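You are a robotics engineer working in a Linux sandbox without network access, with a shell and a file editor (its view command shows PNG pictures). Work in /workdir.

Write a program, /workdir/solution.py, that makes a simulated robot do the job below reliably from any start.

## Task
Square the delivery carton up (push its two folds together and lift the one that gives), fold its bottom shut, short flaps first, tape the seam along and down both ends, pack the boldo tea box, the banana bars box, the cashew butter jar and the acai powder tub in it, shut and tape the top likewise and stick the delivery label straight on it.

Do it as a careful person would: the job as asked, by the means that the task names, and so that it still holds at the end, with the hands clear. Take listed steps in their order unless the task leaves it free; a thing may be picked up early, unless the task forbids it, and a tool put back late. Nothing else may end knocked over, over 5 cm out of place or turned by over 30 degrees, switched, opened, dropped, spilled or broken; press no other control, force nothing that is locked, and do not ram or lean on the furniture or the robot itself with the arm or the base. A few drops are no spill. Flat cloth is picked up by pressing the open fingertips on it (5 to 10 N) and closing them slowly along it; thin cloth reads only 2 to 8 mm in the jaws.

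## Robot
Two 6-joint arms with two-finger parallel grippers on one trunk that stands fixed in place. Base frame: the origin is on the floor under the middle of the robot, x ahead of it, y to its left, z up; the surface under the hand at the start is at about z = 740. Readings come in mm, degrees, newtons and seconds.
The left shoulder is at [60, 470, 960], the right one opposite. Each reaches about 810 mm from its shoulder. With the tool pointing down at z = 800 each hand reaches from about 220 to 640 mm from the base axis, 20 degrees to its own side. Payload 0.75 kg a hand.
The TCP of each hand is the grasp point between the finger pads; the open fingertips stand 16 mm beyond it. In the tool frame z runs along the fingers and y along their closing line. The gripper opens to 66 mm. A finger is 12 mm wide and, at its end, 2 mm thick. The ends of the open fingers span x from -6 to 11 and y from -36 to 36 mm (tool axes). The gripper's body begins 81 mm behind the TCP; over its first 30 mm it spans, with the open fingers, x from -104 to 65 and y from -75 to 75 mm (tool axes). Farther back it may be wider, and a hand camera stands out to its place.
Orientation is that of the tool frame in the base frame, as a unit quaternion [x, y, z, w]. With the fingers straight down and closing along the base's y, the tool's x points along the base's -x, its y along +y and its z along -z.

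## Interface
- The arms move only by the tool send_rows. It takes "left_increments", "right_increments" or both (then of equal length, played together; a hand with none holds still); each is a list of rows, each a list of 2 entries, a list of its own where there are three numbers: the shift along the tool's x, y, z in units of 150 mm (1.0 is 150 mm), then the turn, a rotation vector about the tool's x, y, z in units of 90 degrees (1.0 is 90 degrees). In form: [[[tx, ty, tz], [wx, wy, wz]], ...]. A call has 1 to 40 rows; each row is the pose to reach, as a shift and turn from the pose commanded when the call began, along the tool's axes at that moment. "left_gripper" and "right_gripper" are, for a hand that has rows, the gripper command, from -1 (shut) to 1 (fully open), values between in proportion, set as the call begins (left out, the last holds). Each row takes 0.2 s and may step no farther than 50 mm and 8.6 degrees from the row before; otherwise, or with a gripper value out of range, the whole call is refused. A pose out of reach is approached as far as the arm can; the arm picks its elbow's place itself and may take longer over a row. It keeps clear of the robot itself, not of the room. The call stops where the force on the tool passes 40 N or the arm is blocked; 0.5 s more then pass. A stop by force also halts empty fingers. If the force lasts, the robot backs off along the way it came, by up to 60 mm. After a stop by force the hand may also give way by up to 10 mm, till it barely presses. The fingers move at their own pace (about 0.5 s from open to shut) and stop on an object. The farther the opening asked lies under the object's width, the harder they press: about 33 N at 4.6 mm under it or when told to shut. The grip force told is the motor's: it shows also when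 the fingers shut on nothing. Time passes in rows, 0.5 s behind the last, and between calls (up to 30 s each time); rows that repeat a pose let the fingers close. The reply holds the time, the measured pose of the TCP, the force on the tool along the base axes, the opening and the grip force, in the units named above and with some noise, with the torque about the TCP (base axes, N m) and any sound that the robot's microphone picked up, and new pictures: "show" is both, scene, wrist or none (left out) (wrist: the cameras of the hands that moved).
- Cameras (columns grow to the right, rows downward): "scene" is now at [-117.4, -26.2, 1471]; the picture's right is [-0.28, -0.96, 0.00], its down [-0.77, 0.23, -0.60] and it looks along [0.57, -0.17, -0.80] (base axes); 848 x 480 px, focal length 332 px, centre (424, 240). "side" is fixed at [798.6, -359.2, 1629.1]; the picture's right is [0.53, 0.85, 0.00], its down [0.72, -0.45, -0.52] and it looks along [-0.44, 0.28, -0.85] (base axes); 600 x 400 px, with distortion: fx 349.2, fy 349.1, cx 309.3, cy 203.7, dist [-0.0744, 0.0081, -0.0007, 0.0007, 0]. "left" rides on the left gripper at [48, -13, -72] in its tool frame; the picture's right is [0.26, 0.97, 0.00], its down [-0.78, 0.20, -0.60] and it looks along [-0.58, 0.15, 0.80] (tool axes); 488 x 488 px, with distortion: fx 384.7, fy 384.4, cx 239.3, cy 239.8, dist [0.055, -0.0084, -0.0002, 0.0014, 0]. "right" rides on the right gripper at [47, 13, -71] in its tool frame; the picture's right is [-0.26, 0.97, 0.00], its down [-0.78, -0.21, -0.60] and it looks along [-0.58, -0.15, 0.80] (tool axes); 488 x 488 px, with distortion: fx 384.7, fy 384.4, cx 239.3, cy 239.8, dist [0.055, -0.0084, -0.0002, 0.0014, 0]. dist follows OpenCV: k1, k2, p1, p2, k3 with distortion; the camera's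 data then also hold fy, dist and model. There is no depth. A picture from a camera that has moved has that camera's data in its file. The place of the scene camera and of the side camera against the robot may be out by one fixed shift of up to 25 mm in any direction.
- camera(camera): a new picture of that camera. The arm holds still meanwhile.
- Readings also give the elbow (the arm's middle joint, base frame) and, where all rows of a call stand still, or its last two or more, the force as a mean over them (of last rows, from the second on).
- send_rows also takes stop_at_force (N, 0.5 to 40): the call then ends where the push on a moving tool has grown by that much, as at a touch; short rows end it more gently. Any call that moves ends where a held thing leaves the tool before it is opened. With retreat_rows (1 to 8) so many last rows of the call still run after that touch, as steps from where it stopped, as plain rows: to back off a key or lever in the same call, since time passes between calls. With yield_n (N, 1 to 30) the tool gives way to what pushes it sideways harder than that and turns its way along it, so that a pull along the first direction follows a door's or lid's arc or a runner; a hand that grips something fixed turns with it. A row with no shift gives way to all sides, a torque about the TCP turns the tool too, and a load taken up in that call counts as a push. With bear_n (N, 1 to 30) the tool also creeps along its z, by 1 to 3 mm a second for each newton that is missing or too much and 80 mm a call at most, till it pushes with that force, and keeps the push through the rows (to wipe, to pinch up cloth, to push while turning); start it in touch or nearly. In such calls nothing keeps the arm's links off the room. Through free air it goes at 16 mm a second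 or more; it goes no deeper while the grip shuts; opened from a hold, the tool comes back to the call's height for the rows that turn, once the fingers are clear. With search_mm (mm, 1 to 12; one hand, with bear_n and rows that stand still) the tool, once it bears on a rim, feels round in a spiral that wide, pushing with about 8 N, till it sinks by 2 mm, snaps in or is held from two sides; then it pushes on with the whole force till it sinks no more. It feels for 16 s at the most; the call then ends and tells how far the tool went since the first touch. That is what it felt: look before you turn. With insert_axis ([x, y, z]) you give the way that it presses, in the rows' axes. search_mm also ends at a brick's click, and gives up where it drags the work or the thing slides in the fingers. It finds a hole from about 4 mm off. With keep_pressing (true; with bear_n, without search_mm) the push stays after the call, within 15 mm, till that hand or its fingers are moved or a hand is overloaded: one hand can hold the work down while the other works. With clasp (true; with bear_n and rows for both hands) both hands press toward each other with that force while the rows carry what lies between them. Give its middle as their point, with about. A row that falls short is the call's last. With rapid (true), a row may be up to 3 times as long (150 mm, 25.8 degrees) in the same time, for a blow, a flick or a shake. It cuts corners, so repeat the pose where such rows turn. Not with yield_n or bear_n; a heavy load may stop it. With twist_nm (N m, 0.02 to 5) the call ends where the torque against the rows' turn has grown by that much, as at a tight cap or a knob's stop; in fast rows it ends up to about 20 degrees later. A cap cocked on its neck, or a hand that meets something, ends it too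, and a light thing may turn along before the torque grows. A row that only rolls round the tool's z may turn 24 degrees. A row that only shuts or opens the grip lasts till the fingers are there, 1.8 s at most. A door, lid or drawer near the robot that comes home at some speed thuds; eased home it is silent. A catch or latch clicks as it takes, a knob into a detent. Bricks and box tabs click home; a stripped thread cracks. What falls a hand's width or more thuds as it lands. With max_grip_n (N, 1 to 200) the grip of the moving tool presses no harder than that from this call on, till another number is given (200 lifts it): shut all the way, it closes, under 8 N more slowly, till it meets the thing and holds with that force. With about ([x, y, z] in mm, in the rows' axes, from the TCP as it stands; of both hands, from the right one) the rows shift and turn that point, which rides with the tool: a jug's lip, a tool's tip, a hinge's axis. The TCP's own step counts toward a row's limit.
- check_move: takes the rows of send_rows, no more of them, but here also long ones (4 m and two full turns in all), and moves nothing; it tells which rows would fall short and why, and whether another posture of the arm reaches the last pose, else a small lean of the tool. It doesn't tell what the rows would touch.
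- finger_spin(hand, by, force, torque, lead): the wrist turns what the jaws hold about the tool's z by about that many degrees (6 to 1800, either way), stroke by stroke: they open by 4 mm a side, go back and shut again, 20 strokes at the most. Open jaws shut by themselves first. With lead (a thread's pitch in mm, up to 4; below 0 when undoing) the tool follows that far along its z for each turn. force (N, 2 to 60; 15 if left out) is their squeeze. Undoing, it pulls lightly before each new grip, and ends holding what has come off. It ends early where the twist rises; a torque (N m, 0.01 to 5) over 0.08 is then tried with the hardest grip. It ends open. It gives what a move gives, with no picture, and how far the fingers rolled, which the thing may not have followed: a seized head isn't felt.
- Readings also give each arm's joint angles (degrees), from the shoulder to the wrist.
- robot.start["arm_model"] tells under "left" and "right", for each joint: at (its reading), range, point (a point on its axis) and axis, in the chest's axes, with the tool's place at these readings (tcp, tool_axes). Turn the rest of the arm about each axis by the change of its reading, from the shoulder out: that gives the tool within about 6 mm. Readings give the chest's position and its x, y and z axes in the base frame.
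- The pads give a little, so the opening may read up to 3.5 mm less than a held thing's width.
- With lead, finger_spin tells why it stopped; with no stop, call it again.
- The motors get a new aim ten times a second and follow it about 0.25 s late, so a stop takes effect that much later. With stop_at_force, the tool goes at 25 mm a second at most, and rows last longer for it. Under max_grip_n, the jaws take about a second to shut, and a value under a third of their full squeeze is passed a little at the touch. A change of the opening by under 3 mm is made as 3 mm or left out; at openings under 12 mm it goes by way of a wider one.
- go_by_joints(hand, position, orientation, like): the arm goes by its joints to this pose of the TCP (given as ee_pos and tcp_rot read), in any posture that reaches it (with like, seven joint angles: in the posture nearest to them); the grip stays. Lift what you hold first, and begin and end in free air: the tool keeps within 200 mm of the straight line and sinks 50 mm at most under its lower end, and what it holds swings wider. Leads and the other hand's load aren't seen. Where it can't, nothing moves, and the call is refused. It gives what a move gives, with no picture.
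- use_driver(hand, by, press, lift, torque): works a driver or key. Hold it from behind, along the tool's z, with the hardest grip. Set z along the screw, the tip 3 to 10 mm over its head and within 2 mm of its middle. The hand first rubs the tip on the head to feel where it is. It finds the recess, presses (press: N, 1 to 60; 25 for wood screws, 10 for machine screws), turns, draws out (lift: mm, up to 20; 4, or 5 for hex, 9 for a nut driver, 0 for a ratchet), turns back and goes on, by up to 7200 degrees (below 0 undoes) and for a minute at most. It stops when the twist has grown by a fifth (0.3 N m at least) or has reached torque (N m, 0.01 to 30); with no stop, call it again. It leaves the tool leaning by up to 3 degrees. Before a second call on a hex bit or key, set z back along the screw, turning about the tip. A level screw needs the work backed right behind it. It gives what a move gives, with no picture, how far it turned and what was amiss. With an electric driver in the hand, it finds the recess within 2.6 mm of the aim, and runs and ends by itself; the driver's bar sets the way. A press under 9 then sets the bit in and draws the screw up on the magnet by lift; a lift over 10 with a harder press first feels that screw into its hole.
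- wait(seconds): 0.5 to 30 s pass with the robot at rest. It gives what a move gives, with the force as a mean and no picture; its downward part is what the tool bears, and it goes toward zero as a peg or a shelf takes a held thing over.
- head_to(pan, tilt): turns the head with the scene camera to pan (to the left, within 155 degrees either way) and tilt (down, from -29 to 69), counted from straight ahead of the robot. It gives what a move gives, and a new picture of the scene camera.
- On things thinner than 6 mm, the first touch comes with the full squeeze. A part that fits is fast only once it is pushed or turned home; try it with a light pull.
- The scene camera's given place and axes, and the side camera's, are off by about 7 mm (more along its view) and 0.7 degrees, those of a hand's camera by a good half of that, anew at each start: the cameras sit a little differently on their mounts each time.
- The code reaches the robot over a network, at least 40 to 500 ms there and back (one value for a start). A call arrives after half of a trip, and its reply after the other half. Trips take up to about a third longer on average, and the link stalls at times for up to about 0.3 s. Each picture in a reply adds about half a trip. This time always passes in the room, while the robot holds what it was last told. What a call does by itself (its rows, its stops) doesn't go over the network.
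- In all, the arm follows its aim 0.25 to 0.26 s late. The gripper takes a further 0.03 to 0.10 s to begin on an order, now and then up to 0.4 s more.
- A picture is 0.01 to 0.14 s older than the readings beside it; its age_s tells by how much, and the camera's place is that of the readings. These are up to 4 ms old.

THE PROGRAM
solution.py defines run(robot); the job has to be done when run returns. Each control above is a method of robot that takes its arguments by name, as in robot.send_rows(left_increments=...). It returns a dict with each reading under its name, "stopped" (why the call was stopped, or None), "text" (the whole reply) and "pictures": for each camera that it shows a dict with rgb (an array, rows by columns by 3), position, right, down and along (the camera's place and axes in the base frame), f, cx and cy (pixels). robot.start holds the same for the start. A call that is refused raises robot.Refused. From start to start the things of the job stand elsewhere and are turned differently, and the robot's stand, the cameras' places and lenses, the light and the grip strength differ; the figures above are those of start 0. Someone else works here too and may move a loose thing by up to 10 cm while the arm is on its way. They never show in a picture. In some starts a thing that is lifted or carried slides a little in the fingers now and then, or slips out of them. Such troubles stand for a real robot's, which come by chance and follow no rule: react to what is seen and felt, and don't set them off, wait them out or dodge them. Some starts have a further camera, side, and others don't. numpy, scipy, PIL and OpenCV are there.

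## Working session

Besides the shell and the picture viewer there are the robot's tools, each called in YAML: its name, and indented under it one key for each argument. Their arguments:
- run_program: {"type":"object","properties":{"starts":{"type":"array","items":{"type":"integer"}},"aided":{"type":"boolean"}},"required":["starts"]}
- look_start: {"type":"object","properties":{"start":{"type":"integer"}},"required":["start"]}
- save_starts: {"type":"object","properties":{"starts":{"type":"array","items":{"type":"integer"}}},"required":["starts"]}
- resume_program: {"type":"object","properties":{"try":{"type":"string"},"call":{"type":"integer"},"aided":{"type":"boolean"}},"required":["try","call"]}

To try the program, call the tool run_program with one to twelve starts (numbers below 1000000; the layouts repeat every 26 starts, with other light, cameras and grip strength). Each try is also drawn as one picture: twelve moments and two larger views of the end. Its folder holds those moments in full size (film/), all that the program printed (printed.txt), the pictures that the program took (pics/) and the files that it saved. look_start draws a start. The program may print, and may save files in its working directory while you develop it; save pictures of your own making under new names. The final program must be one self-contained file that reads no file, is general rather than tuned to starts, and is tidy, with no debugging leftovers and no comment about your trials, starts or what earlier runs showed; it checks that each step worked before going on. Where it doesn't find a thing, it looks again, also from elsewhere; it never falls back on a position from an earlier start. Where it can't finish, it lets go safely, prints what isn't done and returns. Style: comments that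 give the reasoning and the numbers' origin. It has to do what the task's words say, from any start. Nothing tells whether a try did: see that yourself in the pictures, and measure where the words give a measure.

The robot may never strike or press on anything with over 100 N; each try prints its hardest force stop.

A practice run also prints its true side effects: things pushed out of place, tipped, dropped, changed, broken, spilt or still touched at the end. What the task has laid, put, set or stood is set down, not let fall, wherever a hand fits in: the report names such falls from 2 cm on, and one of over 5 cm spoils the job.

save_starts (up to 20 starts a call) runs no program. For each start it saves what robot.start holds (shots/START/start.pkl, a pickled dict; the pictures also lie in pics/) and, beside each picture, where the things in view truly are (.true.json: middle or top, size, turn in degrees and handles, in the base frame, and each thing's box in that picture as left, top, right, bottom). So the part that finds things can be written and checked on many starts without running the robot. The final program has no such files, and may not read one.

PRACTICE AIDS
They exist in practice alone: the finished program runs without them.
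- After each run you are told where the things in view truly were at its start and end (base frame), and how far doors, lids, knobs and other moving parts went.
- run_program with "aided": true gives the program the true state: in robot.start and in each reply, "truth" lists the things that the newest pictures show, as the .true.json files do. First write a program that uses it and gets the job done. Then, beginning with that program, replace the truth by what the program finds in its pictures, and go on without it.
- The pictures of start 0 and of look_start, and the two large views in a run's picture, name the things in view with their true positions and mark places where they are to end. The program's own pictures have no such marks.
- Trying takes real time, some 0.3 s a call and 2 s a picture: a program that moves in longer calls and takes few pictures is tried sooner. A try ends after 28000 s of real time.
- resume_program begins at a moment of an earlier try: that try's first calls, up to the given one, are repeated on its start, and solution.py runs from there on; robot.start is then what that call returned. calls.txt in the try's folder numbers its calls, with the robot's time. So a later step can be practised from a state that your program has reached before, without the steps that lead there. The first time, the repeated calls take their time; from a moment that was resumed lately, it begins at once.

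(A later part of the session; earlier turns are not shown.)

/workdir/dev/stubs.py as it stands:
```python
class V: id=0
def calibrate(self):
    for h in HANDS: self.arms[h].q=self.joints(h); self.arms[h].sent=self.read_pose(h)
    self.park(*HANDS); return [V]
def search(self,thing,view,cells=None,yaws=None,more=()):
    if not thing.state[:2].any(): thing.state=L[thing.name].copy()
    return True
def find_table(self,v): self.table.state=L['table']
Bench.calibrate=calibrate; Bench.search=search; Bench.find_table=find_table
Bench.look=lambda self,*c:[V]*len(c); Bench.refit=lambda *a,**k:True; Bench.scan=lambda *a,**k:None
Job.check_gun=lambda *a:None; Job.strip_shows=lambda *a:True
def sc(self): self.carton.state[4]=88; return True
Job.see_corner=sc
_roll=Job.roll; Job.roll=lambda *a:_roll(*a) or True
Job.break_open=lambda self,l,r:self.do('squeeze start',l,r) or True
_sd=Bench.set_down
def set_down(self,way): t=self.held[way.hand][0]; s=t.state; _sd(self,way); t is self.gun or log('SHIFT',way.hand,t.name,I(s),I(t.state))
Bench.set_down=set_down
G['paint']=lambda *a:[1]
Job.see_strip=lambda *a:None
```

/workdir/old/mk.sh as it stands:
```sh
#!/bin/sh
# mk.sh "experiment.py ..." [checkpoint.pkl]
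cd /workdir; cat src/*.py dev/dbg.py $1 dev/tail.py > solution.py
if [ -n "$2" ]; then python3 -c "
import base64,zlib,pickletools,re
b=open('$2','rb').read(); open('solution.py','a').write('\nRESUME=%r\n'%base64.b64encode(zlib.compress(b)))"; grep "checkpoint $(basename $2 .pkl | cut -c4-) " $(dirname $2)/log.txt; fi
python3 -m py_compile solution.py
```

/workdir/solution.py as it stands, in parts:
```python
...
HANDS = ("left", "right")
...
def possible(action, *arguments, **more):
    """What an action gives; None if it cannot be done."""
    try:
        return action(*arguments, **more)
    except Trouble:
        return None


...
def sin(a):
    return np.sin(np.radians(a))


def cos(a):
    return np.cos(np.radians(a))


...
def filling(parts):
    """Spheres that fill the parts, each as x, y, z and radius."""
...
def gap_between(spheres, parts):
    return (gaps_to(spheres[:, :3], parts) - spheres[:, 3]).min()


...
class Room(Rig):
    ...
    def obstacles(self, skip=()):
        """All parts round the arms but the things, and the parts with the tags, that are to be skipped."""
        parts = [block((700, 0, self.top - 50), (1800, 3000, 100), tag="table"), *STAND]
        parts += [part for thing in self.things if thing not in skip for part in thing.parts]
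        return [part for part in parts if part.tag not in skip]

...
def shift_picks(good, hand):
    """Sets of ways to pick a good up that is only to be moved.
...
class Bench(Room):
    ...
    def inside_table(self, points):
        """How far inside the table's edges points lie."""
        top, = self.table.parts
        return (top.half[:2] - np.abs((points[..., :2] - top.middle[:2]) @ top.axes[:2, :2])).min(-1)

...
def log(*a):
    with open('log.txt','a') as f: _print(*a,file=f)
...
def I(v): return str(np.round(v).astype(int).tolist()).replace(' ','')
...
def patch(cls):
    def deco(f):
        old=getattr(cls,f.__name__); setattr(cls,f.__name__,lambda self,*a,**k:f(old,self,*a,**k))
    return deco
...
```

```bash
cd /workdir/dev && cat > pickable.py <<'E'
class Dev3:
  @patch(Job)
  def square(old,job):
    out=[]
    for good in job.loose_goods:
        s0=good.state.copy()
        for a in range(0,360,45):
            good.state=s0+np.r_[75*cos(a),75*sin(a),0,0]
            if gap_between(filling(good.parts),job.obstacles((good,'table')))<5 or job.inside_table(good.state)<30: continue
            best=None
            for hand in HANDS:
                for k,picks in enumerate(shift_picks(good,hand)):
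                    if possible(job.plan,hand,picks,good,good.opening,(good,)): best=hand[0],k; break
                if best: break
            out.append('.' if best and best[1]<12 and best[0]=='l' else ' %s %s %s '%(good.name[:3],I(good.state),best))
        good.state=s0
    log('PICK',''.join(out)); raise Done
E
cd ..; EXTRA=dev/pickable.py ./mk.sh; cp solution.py /tmp/pickable_sol.py; (SOL=/tmp/pickable_sol.py ./dry.py $(seq 0 25) >/dev/null 2>&1; for i in $(seq 0 25); do echo $i $(grep PICK /tmp/dry/$i/log.txt); done > /tmp/pickable.txt) > /dev/null 2>&1 &
SNAP=1 ./mk.sh; cat mk.sh; grep -n "^UPTO\|^SNAP\|^LIMIT" solution.py
```

```text
#!/bin/sh
# [UPTO=n] [SNAP=0] [LIMIT=s] mk.sh [runs/X/ckN.pkl ...] : development build of solution.py
cd /workdir; cat src/*.py dev/dbg.py $EXTRA > solution.py; echo "UPTO,SNAP,LIMIT=${UPTO:-99},${SNAP:-1},${LIMIT:-6000}" >> solution.py
if [ -n "$1" ]; then python3 -c "
import base64,zlib,pickle,sys
B=[open(f,'rb').read() for f in sys.argv[1:]]; open('solution.py','a').write('RESUME=%r\n'%base64.b64encode(zlib.compress(pickle.dumps(B)))); print('resume at calls',[pickle.loads(b)[1] for b in B])" "$@"; fi
python3 -m py_compile solution.py
2558:UPTO,SNAP,LIMIT=99,1,6000
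```

run_program:
  starts: [5,16,17,18,21,22,23,24,25,2,35,41]
  aided: true

```text
start 5: the program ran to its end; ended at 842 s after 544 calls; force stops 0; side effects: none; picture: runs/085_start5/film.png
truly, at the start (base frame, mm): boldo tea box middle [361.0, 120.0, 770.0], turned -33.0 degrees; delivery carton inside top [377.0, -218.0, 818.0], turned -69.0 degrees; banana bars box middle [484.0, 0.0, 761.0], turned 174.0 degrees; cashew butter jar middle [399.0, 293.0, 773.0], turned 91.0 degrees; acai powder tub middle [469.0, 193.0, 777.0], turned 145.0 degrees; delivery label middle [596.0, 134.0, 815.0], turned -77.0 degrees; delivery carton left bottom flap middle [327.0, -200.0, 748.0], turned to 0.0 degrees (shut 90.0, open 0.0); delivery carton left wall middle [407.0, -170.0, 748.0], turned to 2.0 degrees (shut 90.0, open 0.0); delivery carton front bottom flap middle [336.0, -234.0, 742.0], turned to 0.0 degrees (shut 90.0, open 0.0); delivery carton left top flap middle [486.0, -139.0, 748.0], turned to 0.0 degrees (shut 90.0, open 0.0); delivery carton front top flap middle [502.0, -171.0, 742.0], turned to 0.0 degrees (shut 90.0, open 0.0); delivery carton back bottom flap middle [389.0, -374.0, 751.0], turned to 0.0 degrees (shut 90.0, open 0.0); delivery carton back wall middle [473.0, -343.0, 751.0], turned to 178.0 degrees (shut 90.0, open 0.0); delivery carton back top flap middle [556.0, -311.0, 751.0], turned to 0.0 degrees (shut 90.0, open 0.0); label feeder middle [621.0, 140.0, 777.0], turned -77.0 degrees
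truly, at the end (base frame, mm): boldo tea box middle [381.0, -240.0, 777.0], turned -116.0 degrees; delivery carton inside top [427.0, -280.0, 748.0], turned -27.0 degrees; banana bars box middle [483.0, -295.0, 768.0], turned 62.0 degrees; cashew butter jar middle [399.0, 293.0, 773.0], turned 91.0 degrees; delivery label middle [596.0, 134.0, 815.0], turned -77.0 degrees; delivery carton back top flap middle [398.0, -353.0, 881.0], turned to -1.4 degrees (shut 90.0, open 0.0)
truly, parts that move: delivery carton left bottom flap turns from 90 (shut) to 0 (open) degrees: 0 at the start, 0 to 107.8 on the way, 89.9 at the end; delivery carton left wall turns from 90 (shut) to 0 (open) degrees: 2 at the start, 2 to 135 on the way, 87.4 at the end; delivery carton front bottom flap turns from 90 (shut) to 0 (open) degrees: 0 at the start, 0 to 90.4 on the way, 90.2 at the end; delivery carton left top flap turns from 90 (shut) to 0 (open) degrees: 0 at the start, 0 to 0 on the way, 0 at the end; delivery carton front top flap turns from 90 (shut) to 0 (open) degrees: 0 at the start, -4.5 to 2.1 on the way, -0.9 at the end; delivery carton back bottom flap turns from 90 (shut) to 0 (open) degrees: 0 at the start, -2.5 to 90.3 on the way, 90.2 at the end; delivery carton back wall turns from 90 (shut) to 0 (open) degrees: 178 at the start, 45 to 178 on the way, 92.6 at the end; delivery carton back top flap turns from 90 (shut) to 0 (open) degrees: 0 at the start, -1.4 to 2.3 on the way, -1.4 at the end

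start 16: the program ran to its end; ended at 1200 s after 796 calls; force stops 0; side effects: none; picture: runs/085_start16/film.png
truly, at the start (base frame, mm): delivery carton middle [346.0, -88.0, 742.0], turned -84.0 degrees; boldo tea box middle [285.0, 174.0, 770.0], turned -11.0 degrees; delivery carton inside top [301.0, -93.0, 818.0], turned -84.0 degrees; banana bars box middle [430.0, 108.0, 761.0], turned -7.0 degrees; cashew butter jar middle [329.0, 310.0, 773.0], turned 128.0 degrees; acai powder tub middle [506.0, 275.0, 777.0], turned 122.0 degrees; delivery label middle [587.0, 128.0, 815.0], turned -74.0 degrees; delivery carton left wall middle [342.0, -53.0, 748.0], turned to 2.0 degrees (shut 90.0, open 0.0); delivery carton left bottom flap middle [257.0, -63.0, 748.0], turned to 0.0 degrees (shut 90.0, open 0.0); delivery carton left top flap middle [426.0, -44.0, 748.0], turned to 0.0 degrees (shut 90.0, open 0.0); delivery carton front bottom flap middle [257.0, -98.0, 742.0], turned to 0.0 degrees (shut 90.0, open 0.0); delivery carton front top flap middle [434.0, -78.0, 742.0], turned to 0.0 degrees (shut 90.0, open 0.0); delivery carton back wall middle [362.0, -237.0, 751.0], turned to 178.0 degrees (shut 90.0, open 0.0); delivery carton back bottom flap middle [274.0, -247.0, 751.0], turned to 0.0 degrees (shut 90.0, open 0.0); delivery carton back top flap middle [450.0, -227.0, 751.0], turned to 0.0 degrees (shut 90.0, open 0.0); label feeder middle [612.0, 136.0, 777.0], turned -74.0 degrees
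truly, at the end (base frame, mm): delivery carton middle [477.0, -76.0, 792.0], turned -29.0 degrees; boldo tea box middle [384.0, -99.0, 777.0], turned 59.0 degrees; delivery carton inside top [440.0, -144.0, 748.0], turned -29.0 degrees; banana bars box middle [496.0, -161.0, 768.0], turned 61.0 degrees; cashew butter jar middle [419.0, -173.0, 776.0], turned -88.0 degrees; acai powder tub middle [454.0, -110.0, 781.0], turned 158.0 degrees; delivery label middle [456.0, -115.0, 845.0], turned -118.0 degrees; green tape gun middle [462.0, -534.0, 769.0], turned 25.0 degrees
truly, parts that move: delivery carton left wall turns from 90 (shut) to 0 (open) degrees: 2 at the start, 2 to 135 on the way, 87.5 at the end; delivery carton left bottom flap turns from 90 (shut) to 0 (open) degrees: 0 at the start, 0 to 103.8 on the way, 89.7 at the end; delivery carton left top flap turns from 90 (shut) to 0 (open) degrees: 0 at the start, -0.2 to 95.8 on the way, 90 at the end; delivery carton front bottom flap turns from 90 (shut) to 0 (open) degrees: 0 at the start, -1.5 to 90.3 on the way, 90 at the end; delivery carton front top flap turns from 90 (shut) to 0 (open) degrees: 0 at the start, -5.5 to 90.3 on the way, 90.3 at the end; delivery carton back wall turns from 90 (shut) to 0 (open) degrees: 178 at the start, 45 to 178 on the way, 92.5 at the end; delivery carton back bottom flap turns from 90 (shut) to 0 (open) degrees: 0 at the start, -2.6 to 90.3 on the way, 90 at the end; delivery carton back top flap turns from 90 (shut) to 0 (open) degrees: 0 at the start, -1.3 to 90.3 on the way, 90.2 at the end

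start 17: the program ran to its end; ended at 1448 s after 865 calls; force stops 0; side effects: none; picture: runs/085_start17/film.png
truly, at the start (base frame, mm): delivery carton middle [378.0, -207.0, 742.0], turned -83.0 degrees; boldo tea box middle [369.0, 84.0, 770.0], turned -19.0 degrees; delivery carton inside top [334.0, -212.0, 818.0], turned -83.0 degrees; banana bars box middle [445.0, -34.0, 761.0], turned -22.0 degrees; cashew butter jar middle [339.0, -15.0, 773.0], turned 173.0 degrees; acai powder tub middle [428.0, 263.0, 777.0], turned -57.0 degrees; delivery label middle [526.0, 80.0, 815.0], turned -77.0 degrees; label feeder middle [551.0, 86.0, 777.0], turned -77.0 degrees; delivery carton left wall middle [374.0, -172.0, 748.0], turned to 2.0 degrees (shut 90.0, open 0.0); delivery carton left bottom flap middle [290.0, -182.0, 748.0], turned to 0.0 degrees (shut 90.0, open 0.0); delivery carton front bottom flap middle [290.0, -217.0, 742.0], turned to 0.0 degrees (shut 90.0, open 0.0); delivery carton left top flap middle [459.0, -162.0, 748.0], turned to 0.0 degrees (shut 90.0, open 0.0); delivery carton front top flap middle [467.0, -197.0, 742.0], turned to 0.0 degrees (shut 90.0, open 0.0); delivery carton back wall middle [395.0, -356.0, 751.0], turned to 178.0 degrees (shut 90.0, open 0.0); delivery carton back bottom flap middle [307.0, -366.0, 751.0], turned to 0.0 degrees (shut 90.0, open 0.0); delivery carton back top flap middle [484.0, -346.0, 751.0], turned to 0.0 degrees (shut 90.0, open 0.0)
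truly, at the end (base frame, mm): boldo tea box middle [384.0, -102.0, 777.0], turned 61.0 degrees; delivery carton inside top [439.0, -147.0, 748.0], turned -28.0 degrees; banana bars box middle [493.0, -160.0, 768.0], turned -118.0 degrees; cashew butter jar middle [413.0, -183.0, 776.0], turned -61.0 degrees; acai powder tub middle [454.0, -112.0, 781.0], turned -19.0 degrees; delivery label middle [451.0, -114.0, 845.0], turned -118.0 degrees
truly, parts that move: delivery carton left wall turns from 90 (shut) to 0 (open) degrees: 2 at the start, 2 to 135 on the way, 88.6 at the end; delivery carton left bottom flap turns from 90 (shut) to 0 (open) degrees: 0 at the start, 0 to 105 on the way, 89.7 at the end; delivery carton front bottom flap turns from 90 (shut) to 0 (open) degrees: 0 at the start, 0 to 90.3 on the way, 90 at the end; delivery carton left top flap turns from 90 (shut) to 0 (open) degrees: 0 at the start, 0 to 97.7 on the way, 90 at the end; delivery carton front top flap turns from 90 (shut) to 0 (open) degrees: 0 at the start, -5.3 to 90.3 on the way, 90.3 at the end; delivery carton back wall turns from 90 (shut) to 0 (open) degrees: 178 at the start, 45 to 178 on the way, 91.4 at the end; delivery carton back bottom flap turns from 90 (shut) to 0 (open) degrees: 0 at the start, -2.8 to 90.3 on the way, 89.9 at the end; delivery carton back top flap turns from 90 (shut) to 0 (open) degrees: 0 at the start, -8.1 to 90.3 on the way, 90.2 at the end

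start 18: the program ran to its end; ended at 1322 s after 937 calls; force stops 0; side effects: none; picture: runs/085_start18/film.png
truly, at the start (base frame, mm): delivery carton middle [434.0, -186.0, 742.0], turned -78.0 degrees; boldo tea box middle [309.0, 8.0, 770.0], turned 107.0 degrees; delivery carton inside top [391.0, -195.0, 818.0], turned -78.0 degrees; banana bars box middle [493.0, -25.0, 761.0], turned 170.0 degrees; cashew butter jar middle [333.0, 112.0, 773.0], turned -97.0 degrees; acai powder tub middle [461.0, 182.0, 777.0], turned 134.0 degrees; delivery label middle [565.0, 89.0, 815.0], turned -101.0 degrees; delivery carton back bottom flap middle [378.0, -351.0, 751.0], turned to 0.0 degrees (shut 90.0, open 0.0); delivery carton back wall middle [465.0, -333.0, 751.0], turned to 178.0 degrees (shut 90.0, open 0.0); delivery carton front bottom flap middle [347.0, -204.0, 742.0], turned to 0.0 degrees (shut 90.0, open 0.0); delivery carton left bottom flap middle [344.0, -169.0, 748.0], turned to 0.0 degrees (shut 90.0, open 0.0); delivery carton left wall middle [427.0, -152.0, 748.0], turned to 2.0 degrees (shut 90.0, open 0.0); label feeder middle [590.0, 84.0, 777.0], turned -101.0 degrees; delivery carton back top flap middle [552.0, -315.0, 751.0], turned to 0.0 degrees (shut 90.0, open 0.0); delivery carton front top flap middle [521.0, -168.0, 742.0], turned to 0.0 degrees (shut 90.0, open 0.0); delivery carton left top flap middle [510.0, -135.0, 748.0], turned to 0.0 degrees (shut 90.0, open 0.0)
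truly, at the end (base frame, mm): boldo tea box middle [373.0, -99.0, 777.0], turned -120.0 degrees; delivery carton inside top [427.0, -141.0, 748.0], turned -27.0 degrees; banana bars box middle [486.0, -151.0, 768.0], turned 63.0 degrees; cashew butter jar middle [407.0, -177.0, 776.0], turned -163.0 degrees; acai powder tub middle [443.0, -108.0, 781.0], turned 142.0 degrees; delivery label middle [443.0, -109.0, 845.0], turned -115.0 degrees; green tape gun middle [389.0, -591.0, 769.0], turned 3.0 degrees
truly, parts that move: delivery carton back bottom flap turns from 90 (shut) to 0 (open) degrees: 0 at the start, -3.3 to 90.3 on the way, 90 at the end; delivery carton back wall turns from 90 (shut) to 0 (open) degrees: 178 at the start, 45 to 178 on the way, 92.5 at the end; delivery carton front bottom flap turns from 90 (shut) to 0 (open) degrees: 0 at the start, 0 to 90.3 on the way, 90 at the end; delivery carton left bottom flap turns from 90 (shut) to 0 (open) degrees: 0 at the start, 0 to 103.3 on the way, 89.7 at the end; delivery carton left wall turns from 90 (shut) to 0 (open) degrees: 2 at the start, 2 to 135 on the way, 87.5 at the end; delivery carton back top flap turns from 90 (shut) to 0 (open) degrees: 0 at the start, -1.3 to 90.3 on the way, 90.2 at the end; delivery carton front top flap turns from 90 (shut) to 0 (open) degrees: 0 at the start, -4.5 to 90.3 on the way, 90.3 at the end; delivery carton left top flap turns from 90 (shut) to 0 (open) degrees: 0 at the start, -0.1 to 96.5 on the way, 90 at the end

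start 21: the program ran to its end; ended at 1147 s after 795 calls; force stops 0; side effects: none; picture: runs/085_start21/film.png
truly, at the start (base frame, mm): delivery carton middle [490.0, -228.0, 742.0], turned -86.0 degrees; boldo tea box middle [300.0, 91.0, 770.0], turned -95.0 degrees; delivery carton inside top [445.0, -232.0, 818.0], turned -86.0 degrees; banana bars box middle [335.0, 218.0, 761.0], turned -117.0 degrees; cashew butter jar middle [383.0, -14.0, 773.0], turned -6.0 degrees; acai powder tub middle [526.0, -21.0, 777.0], turned -39.0 degrees; delivery label middle [566.0, 153.0, 815.0], turned -97.0 degrees; delivery carton front bottom flap middle [401.0, -235.0, 742.0], turned to 0.0 degrees (shut 90.0, open 0.0); delivery carton left bottom flap middle [402.0, -200.0, 748.0], turned to 0.0 degrees (shut 90.0, open 0.0); delivery carton back bottom flap middle [413.0, -385.0, 751.0], turned to 0.0 degrees (shut 90.0, open 0.0); delivery carton left wall middle [487.0, -193.0, 748.0], turned to 2.0 degrees (shut 90.0, open 0.0); delivery carton back wall middle [502.0, -378.0, 751.0], turned to 178.0 degrees (shut 90.0, open 0.0); label feeder middle [592.0, 150.0, 777.0], turned -97.0 degrees; delivery carton left top flap middle [572.0, -187.0, 748.0], turned to 0.0 degrees (shut 90.0, open 0.0); delivery carton front top flap middle [578.0, -221.0, 742.0], turned to 0.0 degrees (shut 90.0, open 0.0); delivery carton back top flap middle [590.0, -371.0, 751.0], turned to 0.0 degrees (shut 90.0, open 0.0)
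truly, at the end (base frame, mm): boldo tea box middle [372.0, -103.0, 777.0], turned -119.0 degrees; delivery carton inside top [432.0, -148.0, 748.0], turned -28.0 degrees; banana bars box middle [490.0, -162.0, 768.0], turned 62.0 degrees; cashew butter jar middle [410.0, -182.0, 776.0], turned -25.0 degrees; acai powder tub middle [443.0, -110.0, 781.0], turned 9.0 degrees; delivery label middle [444.0, -117.0, 845.0], turned -116.0 degrees
truly, parts that move: delivery carton front bottom flap turns from 90 (shut) to 0 (open) degrees: 0 at the start, -1.6 to 90.3 on the way, 90 at the end; delivery carton left bottom flap turns from 90 (shut) to 0 (open) degrees: 0 at the start, 0 to 108.7 on the way, 89.7 at the end; delivery carton back bottom flap turns from 90 (shut) to 0 (open) degrees: 0 at the start, -3.7 to 90.3 on the way, 90 at the end; delivery carton left wall turns from 90 (shut) to 0 (open) degrees: 2 at the start, 2 to 135 on the way, 87.5 at the end; delivery carton back wall turns from 90 (shut) to 0 (open) degrees: 178 at the start, 45 to 178 on the way, 92.5 at the end; delivery carton left top flap turns from 90 (shut) to 0 (open) degrees: 0 at the start, -0.1 to 95.9 on the way, 90 at the end; delivery carton front top flap turns from 90 (shut) to 0 (open) degrees: 0 at the start, -4.7 to 90.3 on the way, 90.3 at the end; delivery carton back top flap turns from 90 (shut) to 0 (open) degrees: 0 at the start, -1 to 90.3 on the way, 90.2 at the end

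start 22: the program ran to its end; ended at 1768 s after 952 calls; force stops 0; side effects: none; picture: runs/085_start22/film.png
truly, at the start (base frame, mm): boldo tea box middle [383.0, -60.0, 770.0], turned -135.0 degrees; delivery carton inside top [385.0, -265.0, 818.0], turned -124.0 degrees; banana bars box middle [508.0, -99.0, 761.0], turned 24.0 degrees; cashew butter jar middle [387.0, 73.0, 773.0], turned -99.0 degrees; acai powder tub middle [447.0, 142.0, 777.0], turned -83.0 degrees; delivery label middle [544.0, 31.0, 815.0], turned -110.0 degrees; label feeder middle [569.0, 22.0, 777.0], turned -110.0 degrees; delivery carton back wall middle [338.0, -415.0, 751.0], turned to 178.0 degrees (shut 90.0, open 0.0); delivery carton back top flap middle [412.0, -464.0, 751.0], turned to 0.0 degrees (shut 90.0, open 0.0); delivery carton left bottom flap middle [371.0, -214.0, 748.0], turned to 0.0 degrees (shut 90.0, open 0.0); delivery carton back bottom flap middle [264.0, -365.0, 751.0], turned to 0.0 degrees (shut 90.0, open 0.0); delivery carton left wall middle [441.0, -261.0, 748.0], turned to 2.0 degrees (shut 90.0, open 0.0); delivery carton front top flap middle [495.0, -340.0, 742.0], turned to 0.0 degrees (shut 90.0, open 0.0); delivery carton front bottom flap middle [348.0, -241.0, 742.0], turned to 0.0 degrees (shut 90.0, open 0.0); delivery carton left top flap middle [512.0, -309.0, 748.0], turned to 0.0 degrees (shut 90.0, open 0.0); green tape gun middle [325.0, -679.0, 769.0], turned -8.0 degrees
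truly, at the end (base frame, mm): boldo tea box middle [379.0, -101.0, 777.0], turned -118.0 degrees; delivery carton inside top [434.0, -142.0, 748.0], turned -28.0 degrees; banana bars box middle [493.0, -158.0, 768.0], turned 63.0 degrees; cashew butter jar middle [417.0, -180.0, 776.0], turned 64.0 degrees; acai powder tub middle [452.0, -110.0, 781.0], turned -24.0 degrees; delivery label middle [545.0, 31.0, 815.0], turned -110.0 degrees; delivery carton back top flap middle [418.0, -186.0, 866.0], turned to 52.8 degrees (shut 90.0, open 0.0)
truly, parts that move: delivery carton back wall turns from 90 (shut) to 0 (open) degrees: 178 at the start, 45 to 178 on the way, 92.6 at the end; delivery carton back top flap turns from 90 (shut) to 0 (open) degrees: 0 at the start, -4.9 to 90.3 on the way, 52.8 at the end; delivery carton left bottom flap turns from 90 (shut) to 0 (open) degrees: 0 at the start, 0 to 103.2 on the way, 89.7 at the end; delivery carton back bottom flap turns from 90 (shut) to 0 (open) degrees: 0 at the start, -2.9 to 90.3 on the way, 90 at the end; delivery carton left wall turns from 90 (shut) to 0 (open) degrees: 2 at the start, 2 to 135 on the way, 87.4 at the end; delivery carton front top flap turns from 90 (shut) to 0 (open) degrees: 0 at the start, -5.2 to 90.3 on the way, 52.8 at the end; delivery carton front bottom flap turns from 90 (shut) to 0 (open) degrees: 0 at the start, 0 to 90.3 on the way, 90 at the end; delivery carton left top flap turns from 90 (shut) to 0 (open) degrees: 0 at the start, 0 to 93.5 on the way, 88.7 at the end

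start 23: the program ran to its end; ended at 1208 s after 885 calls; force stops 0; side effects: none; picture: runs/085_start23/film.png
truly, at the start (base frame, mm): boldo tea box middle [334.0, -63.0, 770.0], turned 97.0 degrees; delivery carton inside top [315.0, -274.0, 818.0], turned -83.0 degrees; banana bars box middle [443.0, -10.0, 761.0], turned 107.0 degrees; cashew butter jar middle [393.0, 149.0, 773.0], turned 70.0 degrees; acai powder tub middle [527.0, 112.0, 777.0], turned -76.0 degrees; delivery label middle [646.0, 67.0, 815.0], turned -128.0 degrees; delivery carton back wall middle [378.0, -417.0, 751.0], turned to 178.0 degrees (shut 90.0, open 0.0); delivery carton back top flap middle [466.0, -406.0, 751.0], turned to 0.0 degrees (shut 90.0, open 0.0); delivery carton front top flap middle [447.0, -257.0, 742.0], turned to 0.0 degrees (shut 90.0, open 0.0); delivery carton left wall middle [355.0, -233.0, 748.0], turned to 2.0 degrees (shut 90.0, open 0.0); delivery carton left top flap middle [439.0, -223.0, 748.0], turned to 0.0 degrees (shut 90.0, open 0.0); delivery carton back bottom flap middle [289.0, -428.0, 751.0], turned to 0.0 degrees (shut 90.0, open 0.0); delivery carton front bottom flap middle [271.0, -279.0, 742.0], turned to 0.0 degrees (shut 90.0, open 0.0); delivery carton left bottom flap middle [271.0, -244.0, 748.0], turned to 0.0 degrees (shut 90.0, open 0.0); label feeder middle [666.0, 51.0, 777.0], turned -128.0 degrees; green tape gun middle [401.0, -657.0, 769.0], turned 9.0 degrees
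truly, at the end (base frame, mm): boldo tea box middle [378.0, -106.0, 777.0], turned -121.0 degrees; delivery carton inside top [433.0, -145.0, 748.0], turned -28.0 degrees; banana bars box middle [488.0, -159.0, 768.0], turned 64.0 degrees; cashew butter jar middle [413.0, -182.0, 776.0], turned -62.0 degrees; acai powder tub middle [448.0, -112.0, 781.0], turned -84.0 degrees; delivery label middle [441.0, -116.0, 845.0], turned -117.0 degrees
truly, parts that move: delivery carton back wall turns from 90 (shut) to 0 (open) degrees: 178 at the start, 45 to 178 on the way, 91.4 at the end; delivery carton back top flap turns from 90 (shut) to 0 (open) degrees: 0 at the start, -0.9 to 90.3 on the way, 90.2 at the end; delivery carton front top flap turns from 90 (shut) to 0 (open) degrees: 0 at the start, -6.1 to 90.3 on the way, 90.3 at the end; delivery carton left wall turns from 90 (shut) to 0 (open) degrees: 2 at the start, 2 to 135 on the way, 88.6 at the end; delivery carton left top flap turns from 90 (shut) to 0 (open) degrees: 0 at the start, 0 to 94.1 on the way, 90 at the end; delivery carton back bottom flap turns from 90 (shut) to 0 (open) degrees: 0 at the start, -2.9 to 90.3 on the way, 90 at the end; delivery carton front bottom flap turns from 90 (shut) to 0 (open) degrees: 0 at the start, 0 to 90.3 on the way, 90 at the end; delivery carton left bottom flap turns from 90 (shut) to 0 (open) degrees: 0 at the start, 0 to 100.3 on the way, 89.7 at the end

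start 24: the program ran to its end; ended at 1420 s after 816 calls; force stops 0; side effects: none; picture: runs/085_start24/film.png
truly, at the start (base frame, mm): delivery carton middle [500.0, -167.0, 742.0], turned -73.0 degrees; boldo tea box middle [330.0, 75.0, 770.0], turned -78.0 degrees; delivery carton inside top [457.0, -180.0, 818.0], turned -73.0 degrees; banana bars box middle [471.0, 68.0, 761.0], turned 70.0 degrees; cashew butter jar middle [319.0, 217.0, 773.0], turned -141.0 degrees; acai powder tub middle [472.0, 245.0, 777.0], turned 63.0 degrees; delivery label middle [614.0, 172.0, 815.0], turned -79.0 degrees; delivery carton left bottom flap middle [409.0, -158.0, 748.0], turned to 0.0 degrees (shut 90.0, open 0.0); delivery carton front bottom flap middle [415.0, -193.0, 742.0], turned to 0.0 degrees (shut 90.0, open 0.0); delivery carton left wall middle [490.0, -133.0, 748.0], turned to 2.0 degrees (shut 90.0, open 0.0); delivery carton back bottom flap middle [460.0, -336.0, 751.0], turned to 0.0 degrees (shut 90.0, open 0.0); delivery carton left top flap middle [571.0, -108.0, 748.0], turned to 0.0 degrees (shut 90.0, open 0.0); delivery carton front top flap middle [585.0, -141.0, 742.0], turned to 0.0 degrees (shut 90.0, open 0.0); delivery carton back wall middle [544.0, -310.0, 751.0], turned to 178.0 degrees (shut 90.0, open 0.0); label feeder middle [639.0, 177.0, 777.0], turned -79.0 degrees
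truly, at the end (base frame, mm): delivery carton middle [471.0, -84.0, 792.0], turned -29.0 degrees; boldo tea box middle [376.0, -98.0, 777.0], turned -122.0 degrees; delivery carton inside top [434.0, -151.0, 748.0], turned -29.0 degrees; banana bars box middle [494.0, -166.0, 768.0], turned 62.0 degrees; cashew butter jar middle [414.0, -185.0, 776.0], turned 55.0 degrees; acai powder tub middle [448.0, -116.0, 781.0], turned 15.0 degrees; delivery label middle [443.0, -122.0, 845.0], turned -118.0 degrees
truly, parts that move: delivery carton left bottom flap turns from 90 (shut) to 0 (open) degrees: 0 at the start, 0 to 103.5 on the way, 89.7 at the end; delivery carton front bottom flap turns from 90 (shut) to 0 (open) degrees: 0 at the start, 0 to 90.3 on the way, 90 at the end; delivery carton left wall turns from 90 (shut) to 0 (open) degrees: 2 at the start, 2 to 135 on the way, 87.5 at the end; delivery carton back bottom flap turns from 90 (shut) to 0 (open) degrees: 0 at the start, -3.7 to 90.3 on the way, 90 at the end; delivery carton left top flap turns from 90 (shut) to 0 (open) degrees: 0 at the start, 0 to 95.3 on the way, 90 at the end; delivery carton front top flap turns from 90 (shut) to 0 (open) degrees: 0 at the start, -4.4 to 90.3 on the way, 90.3 at the end; delivery carton back wall turns from 90 (shut) to 0 (open) degrees: 178 at the start, 45 to 178 on the way, 92.5 at the end; delivery carton back top flap turns from 90 (shut) to 0 (open) degrees: 0 at the start, -0.7 to 90.3 on the way, 90.2 at the end

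start 25: the program ran to its end; ended at 1412 s after 789 calls; force stops 0; side effects: none; picture: runs/085_start25/film.png
truly, at the start (base frame, mm): delivery carton middle [489.0, -153.0, 742.0], turned -84.0 degrees; boldo tea box middle [334.0, 48.0, 770.0], turned -92.0 degrees; delivery carton inside top [445.0, -158.0, 818.0], turned -84.0 degrees; banana bars box middle [496.0, 71.0, 761.0], turned 30.0 degrees; cashew butter jar middle [376.0, 285.0, 773.0], turned 108.0 degrees; acai powder tub middle [542.0, 207.0, 777.0], turned 168.0 degrees; delivery label middle [670.0, 129.0, 815.0], turned -73.0 degrees; delivery carton left bottom flap middle [401.0, -127.0, 748.0], turned to 0.0 degrees (shut 90.0, open 0.0); delivery carton front bottom flap middle [401.0, -162.0, 742.0], turned to 0.0 degrees (shut 90.0, open 0.0); delivery carton left wall middle [486.0, -118.0, 748.0], turned to 2.0 degrees (shut 90.0, open 0.0); delivery carton back bottom flap middle [416.0, -311.0, 751.0], turned to 0.0 degrees (shut 90.0, open 0.0); delivery carton back wall middle [504.0, -303.0, 751.0], turned to 178.0 degrees (shut 90.0, open 0.0); delivery carton left top flap middle [570.0, -110.0, 748.0], turned to 0.0 degrees (shut 90.0, open 0.0); delivery carton front top flap middle [578.0, -145.0, 742.0], turned to 0.0 degrees (shut 90.0, open 0.0); delivery carton back top flap middle [593.0, -294.0, 751.0], turned to 0.0 degrees (shut 90.0, open 0.0); label feeder middle [695.0, 137.0, 777.0], turned -73.0 degrees
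truly, at the end (base frame, mm): boldo tea box middle [376.0, -98.0, 777.0], turned -120.0 degrees; delivery carton inside top [428.0, -143.0, 748.0], turned -28.0 degrees; banana bars box middle [484.0, -159.0, 768.0], turned 62.0 degrees; cashew butter jar middle [409.0, -179.0, 776.0], turned -22.0 degrees; acai powder tub middle [447.0, -116.0, 781.0], turned 135.0 degrees; delivery label middle [438.0, -114.0, 845.0], turned -117.0 degrees
truly, parts that move: delivery carton left bottom flap turns from 90 (shut) to 0 (open) degrees: 0 at the start, 0 to 104.1 on the way, 89.7 at the end; delivery carton front bottom flap turns from 90 (shut) to 0 (open) degrees: 0 at the start, -1.1 to 90.3 on the way, 89.9 at the end; delivery carton left wall turns from 90 (shut) to 0 (open) degrees: 2 at the start, 2 to 135 on the way, 87.6 at the end; delivery carton back bottom flap turns from 90 (shut) to 0 (open) degrees: 0 at the start, -2.3 to 90.3 on the way, 89.9 at the end; delivery carton back wall turns from 90 (shut) to 0 (open) degrees: 178 at the start, 45 to 178 on the way, 92.4 at the end; delivery carton left top flap turns from 90 (shut) to 0 (open) degrees: 0 at the start, -0.4 to 94 on the way, 90 at the end; delivery carton front top flap turns from 90 (shut) to 0 (open) degrees: 0 at the start, -5.8 to 90.3 on the way, 90.3 at the end; delivery carton back top flap turns from 90 (shut) to 0 (open) degrees: 0 at the start, -1.1 to 90.3 on the way, 90.2 at the end

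start 2: the program ran to its end; ended at 1266 s after 818 calls; force stops 0; side effects: none; picture: runs/085_start2/film.png
truly, at the start (base frame, mm): delivery carton middle [515.0, -51.0, 742.0], turned -74.0 degrees; boldo tea box middle [318.0, 165.0, 770.0], turned -28.0 degrees; delivery carton inside top [473.0, -63.0, 818.0], turned -74.0 degrees; banana bars box middle [440.0, 120.0, 761.0], turned 83.0 degrees; cashew butter jar middle [306.0, 310.0, 773.0], turned 152.0 degrees; acai powder tub middle [414.0, 368.0, 777.0], turned 67.0 degrees; delivery label middle [561.0, 186.0, 815.0], turned -52.0 degrees; delivery carton left bottom flap middle [424.0, -41.0, 748.0], turned to 0.0 degrees (shut 90.0, open 0.0); delivery carton front bottom flap middle [430.0, -76.0, 742.0], turned to 0.0 degrees (shut 90.0, open 0.0); delivery carton back bottom flap middle [472.0, -220.0, 751.0], turned to 0.0 degrees (shut 90.0, open 0.0); delivery carton left wall middle [506.0, -17.0, 748.0], turned to 2.0 degrees (shut 90.0, open 0.0); delivery carton back wall middle [557.0, -195.0, 751.0], turned to 178.0 degrees (shut 90.0, open 0.0); delivery carton left top flap middle [587.0, 6.0, 748.0], turned to 0.0 degrees (shut 90.0, open 0.0); delivery carton front top flap middle [601.0, -26.0, 742.0], turned to 0.0 degrees (shut 90.0, open 0.0); delivery carton back top flap middle [642.0, -170.0, 751.0], turned to 0.0 degrees (shut 90.0, open 0.0); label feeder middle [582.0, 203.0, 777.0], turned -52.0 degrees
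truly, at the end (base frame, mm): boldo tea box middle [385.0, -103.0, 777.0], turned 60.0 degrees; delivery carton inside top [441.0, -148.0, 748.0], turned -28.0 degrees; banana bars box middle [499.0, -167.0, 768.0], turned 63.0 degrees; cashew butter jar middle [419.0, -191.0, 776.0], turned 4.0 degrees; acai powder tub middle [458.0, -111.0, 781.0], turned 3.0 degrees; delivery label middle [451.0, -118.0, 845.0], turned -117.0 degrees
truly, parts that move: delivery carton left bottom flap turns from 90 (shut) to 0 (open) degrees: 0 at the start, 0 to 103.2 on the way, 89.7 at the end; delivery carton front bottom flap turns from 90 (shut) to 0 (open) degrees: 0 at the start, 0 to 90.4 on the way, 90 at the end; delivery carton back bottom flap turns from 90 (shut) to 0 (open) degrees: 0 at the start, -2.7 to 90.3 on the way, 90 at the end; delivery carton left wall turns from 90 (shut) to 0 (open) degrees: 2 at the start, 2 to 135 on the way, 87.5 at the end; delivery carton back wall turns from 90 (shut) to 0 (open) degrees: 178 at the start, 45 to 178 on the way, 92.5 at the end; delivery carton left top flap turns from 90 (shut) to 0 (open) degrees: 0 at the start, -0.7 to 98.2 on the way, 90 at the end; delivery carton front top flap turns from 90 (shut) to 0 (open) degrees: 0 at the start, -3.2 to 90.3 on the way, 90.3 at the end; delivery carton back top flap turns from 90 (shut) to 0 (open) degrees: 0 at the start, -0.8 to 90.3 on the way, 90.2 at the end

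start 35: the program ran to its end; ended at 901 s after 574 calls; force stops 0; side effects: none; picture: runs/085_start35/film.png
truly, at the start (base frame, mm): delivery carton middle [510.0, -129.0, 742.0], turned -101.0 degrees; boldo tea box middle [404.0, 315.0, 770.0], turned -38.0 degrees; delivery carton inside top [466.0, -121.0, 818.0], turned -101.0 degrees; banana bars box middle [444.0, 167.0, 761.0], turned 180.0 degrees; cashew butter jar middle [488.0, 85.0, 773.0], turned 94.0 degrees; acai powder tub middle [361.0, 38.0, 777.0], turned -105.0 degrees; delivery label middle [685.0, 147.0, 815.0], turned -89.0 degrees; delivery carton back bottom flap middle [394.0, -260.0, 751.0], turned to 0.0 degrees (shut 90.0, open 0.0); delivery carton front bottom flap middle [422.0, -113.0, 742.0], turned to 0.0 degrees (shut 90.0, open 0.0); delivery carton left bottom flap middle [433.0, -79.0, 748.0], turned to 0.0 degrees (shut 90.0, open 0.0); delivery carton back wall middle [481.0, -276.0, 751.0], turned to 178.0 degrees (shut 90.0, open 0.0); delivery carton left wall middle [516.0, -95.0, 748.0], turned to 2.0 degrees (shut 90.0, open 0.0); label feeder middle [711.0, 147.0, 777.0], turned -89.0 degrees; delivery carton back top flap middle [569.0, -293.0, 751.0], turned to 0.0 degrees (shut 90.0, open 0.0); delivery carton left top flap middle [600.0, -111.0, 748.0], turned to 0.0 degrees (shut 90.0, open 0.0); delivery carton front top flap middle [597.0, -146.0, 742.0], turned to 0.0 degrees (shut 90.0, open 0.0)
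truly, at the end (base frame, mm): delivery carton middle [464.0, -207.0, 792.0], turned -27.0 degrees; boldo tea box middle [384.0, -232.0, 777.0], turned -118.0 degrees; delivery carton inside top [429.0, -275.0, 748.0], turned -27.0 degrees; banana bars box middle [369.0, -87.0, 761.0], turned 144.0 degrees; cashew butter jar middle [427.0, 454.0, 773.0], turned -166.0 degrees; acai powder tub middle [547.0, 438.0, 777.0], turned -69.0 degrees; delivery label middle [685.0, 147.0, 815.0], turned -89.0 degrees; delivery carton back top flap middle [397.0, -346.0, 881.0], turned to -1.0 degrees (shut 90.0, open 0.0); delivery carton right top flap middle [531.0, -327.0, 877.0], turned to 0.0 degrees (shut 90.0, open 0.0); delivery carton left top flap middle [331.0, -226.0, 877.0], turned to 0.0 degrees (shut 90.0, open 0.0); delivery carton front top flap middle [464.0, -206.0, 881.0], turned to -1.0 degrees (shut 90.0, open 0.0); delivery carton back wall middle [398.0, -345.0, 792.0], turned to 91.4 degrees (shut 90.0, open 0.0); delivery carton right wall middle [531.0, -327.0, 792.0], turned to 88.6 degrees (shut 90.0, open 0.0); delivery carton left wall middle [331.0, -226.0, 792.0], turned to 88.6 degrees (shut 90.0, open 0.0)
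truly, parts that move: delivery carton back bottom flap turns from 90 (shut) to 0 (open) degrees: 0 at the start, -2.9 to 90.3 on the way, 90.2 at the end; delivery carton front bottom flap turns from 90 (shut) to 0 (open) degrees: 0 at the start, 0 to 90.4 on the way, 90.2 at the end; delivery carton left bottom flap turns from 90 (shut) to 0 (open) degrees: 0 at the start, 0 to 100.9 on the way, 89.9 at the end; delivery carton back wall turns from 90 (shut) to 0 (open) degrees: 178 at the start, 45 to 178 on the way, 91.4 at the end; delivery carton left wall turns from 90 (shut) to 0 (open) degrees: 2 at the start, 2 to 135 on the way, 88.6 at the end; delivery carton back top flap turns from 90 (shut) to 0 (open) degrees: 0 at the start, -1 to 1.9 on the way, -1 at the end; delivery carton left top flap turns from 90 (shut) to 0 (open) degrees: 0 at the start, 0 to 0 on the way, 0 at the end; delivery carton front top flap turns from 90 (shut) to 0 (open) degrees: 0 at the start, -4.7 to 2.3 on the way, -1 at the end

start 41: the program ran to its end; ended at 1472 s after 815 calls; force stops 0; side effects: none; picture: runs/085_start41/film.png
truly, at the start (base frame, mm): delivery carton middle [456.0, -224.0, 742.0], turned -54.0 degrees; boldo tea box middle [323.0, 72.0, 770.0], turned 3.0 degrees; delivery carton inside top [421.0, -250.0, 818.0], turned -54.0 degrees; banana bars box middle [447.0, -17.0, 761.0], turned 129.0 degrees; cashew butter jar middle [327.0, 189.0, 773.0], turned 18.0 degrees; acai powder tub middle [470.0, 207.0, 777.0], turned -107.0 degrees; delivery label middle [587.0, 48.0, 815.0], turned -73.0 degrees; delivery carton left bottom flap middle [367.0, -246.0, 748.0], turned to 0.0 degrees (shut 90.0, open 0.0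); delivery carton left wall middle [436.0, -195.0, 748.0], turned to 2.0 degrees (shut 90.0, open 0.0); delivery carton front bottom flap middle [385.0, -276.0, 742.0], turned to 0.0 degrees (shut 90.0, open 0.0); delivery carton left top flap middle [504.0, -145.0, 748.0], turned to 0.0 degrees (shut 90.0, open 0.0); delivery carton front top flap middle [528.0, -171.0, 742.0], turned to 0.0 degrees (shut 90.0, open 0.0); label feeder middle [611.0, 55.0, 777.0], turned -73.0 degrees; delivery carton back bottom flap middle [474.0, -397.0, 751.0], turned to 0.0 degrees (shut 90.0, open 0.0)
truly, at the end (base frame, mm): boldo tea box middle [370.0, -101.0, 777.0], turned 58.0 degrees; delivery carton inside top [425.0, -144.0, 748.0], turned -29.0 degrees; banana bars box middle [476.0, -159.0, 768.0], turned 60.0 degrees; cashew butter jar middle [405.0, -178.0, 776.0], turned -122.0 degrees; acai powder tub middle [441.0, -111.0, 781.0], turned -79.0 degrees; delivery label middle [436.0, -110.0, 845.0], turned -117.0 degrees; green tape gun middle [473.0, -560.0, 769.0], turned 0.0 degrees
truly, parts that move: delivery carton left bottom flap turns from 90 (shut) to 0 (open) degrees: 0 at the start, 0 to 107.4 on the way, 89.7 at the end; delivery carton left wall turns from 90 (shut) to 0 (open) degrees: 2 at the start, 2 to 135 on the way, 88.1 at the end; delivery carton front bottom flap turns from 90 (shut) to 0 (open) degrees: 0 at the start, -0.7 to 90.4 on the way, 90 at the end; delivery carton left top flap turns from 90 (shut) to 0 (open) degrees: 0 at the start, 0 to 96.5 on the way, 89.9 at the end; delivery carton front top flap turns from 90 (shut) to 0 (open) degrees: 0 at the start, -4.8 to 90.3 on the way, 90.3 at the end; delivery carton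 back bottom flap turns from 90 (shut) to 0 (open) degrees: 0 at the start, -3.1 to 90.3 on the way, 90 at the end; delivery carton back top flap turns from 90 (shut) to 0 (open) degrees: 0 at the start, -1.4 to 90.3 on the way, 90.1 at the end; delivery carton back wall turns from 90 (shut) to 0 (open) degrees: 178 at the start, 45 to 178 on the way, 91.9 at the end
```

```bash
cd /workdir; ./sm 085 | cut -c1-260 | head -120
```

```text
--- 085_start16: 0 1 2 3 4 5 6 7 8 9 10 11 12  END #792 t1195 real 2643
--- 085_start17: 0 1 2 3 4 5 6 7 8 9 10 11 12  END #861 t1442 real 2986
--- 085_start18: 0 1 2 3 4 5 6 6 7 7 8 8 9 10 11 12  END #933 t1318 real 2740
6 #436   a move was stopped: stopped in row 3 (right hand): the held thing left the tool; the commanded pose is now the measured one < lose_track < play < move < do < do < take < pack:2317
7 #536   a move was stopped: stopped in row 3 (right hand): the held thing left the tool; the commanded pose is now the measured one < lose_track < play < move < do < do < take < pack:2317
8 #587   a move was stopped: stopped in row 3 (left hand): the held thing left the tool; the commanded pose is now the measured one < lose_track < play < move < do < do < take < shift < brin
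--- 085_start2: 0 1 2 3 4 5 6 7 8 9 10 11 12  END #814 t1261 real 2672
--- 085_start21: 0 1 2 3 4 5 6 7 8 9 10 11 12  END #791 t1143 real 2467
--- 085_start22: 0 1 2 3 4 5 6 7 7 8 9 10 11 11 11 11 11 11 11  END #948 t1760 real 3765
7 #495   a move was stopped: stopped in row 3 (right hand): the held thing left the tool; the commanded pose is now the measured one < lose_track < play < travel < reach < pack:2319
11 #735   a move was stopped: stopped in row 29 (right hand): the held thing left the tool; the commanded pose is now the measured one < lose_track < play < travel < tape:2254
11 #763   not to be found: tape gun < find < tape:2252
11 #797   not to be found: tape gun < find < tape:2252
--- 085_start23: 0 1 2 3 4 5 6 7 8 9 10 11 12  END #881 t1204 real 2599
--- 085_start24: 0 1 2 3 4 5 6 7 8 9 10 11 12  END #812 t1413 real 2970
--- 085_start25: 0 1 2 3 4 5 6 7 8 9 10 11 12  END #785 t1405 real 2925
--- 085_start35: 0 1 2 3 4 4 5 6 7 7 7 7 7 7 7  END #570 t894 real 1752
4 #308   the tape gun has slipped in the fingers < check_gun < check_gun < tape:2255
7 #499   the banana bars box has been moved < confirm < reach < take < shift < bring < pack:2314
7 #526   the banana bars box has been moved < confirm < reach < take < pack:2317
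7 #526   the banana bars box is not where it should be < follow < confirm < reach < take < pack:2317
--- 085_start41: 0 1 2 3 4 5 6 7 8 9 10 11 12  END #811 t1465 real 3030
--- 085_start5: 0 1 2 3 4 5 6 7 7 8 8 8 8 8 8 8  END #540 t835 real 1687
7 #454   a move was stopped: stopped in row 3 (right hand): the held thing left the tool; the commanded pose is now the measured one < lose_track < play < move < do < do < take < pack:2317
8 #489   the cashew butter jar is not where it should be < follow < confirm < reach < take < shift < bring < pack:2314
8 #489   the cashew butter jar is not where it should be < follow < confirm < reach < take < shift < bring < pack:2314
8 #489   the cashew butter jar is not where it should be < follow < confirm < reach < take < shift < bring < pack:2314
```

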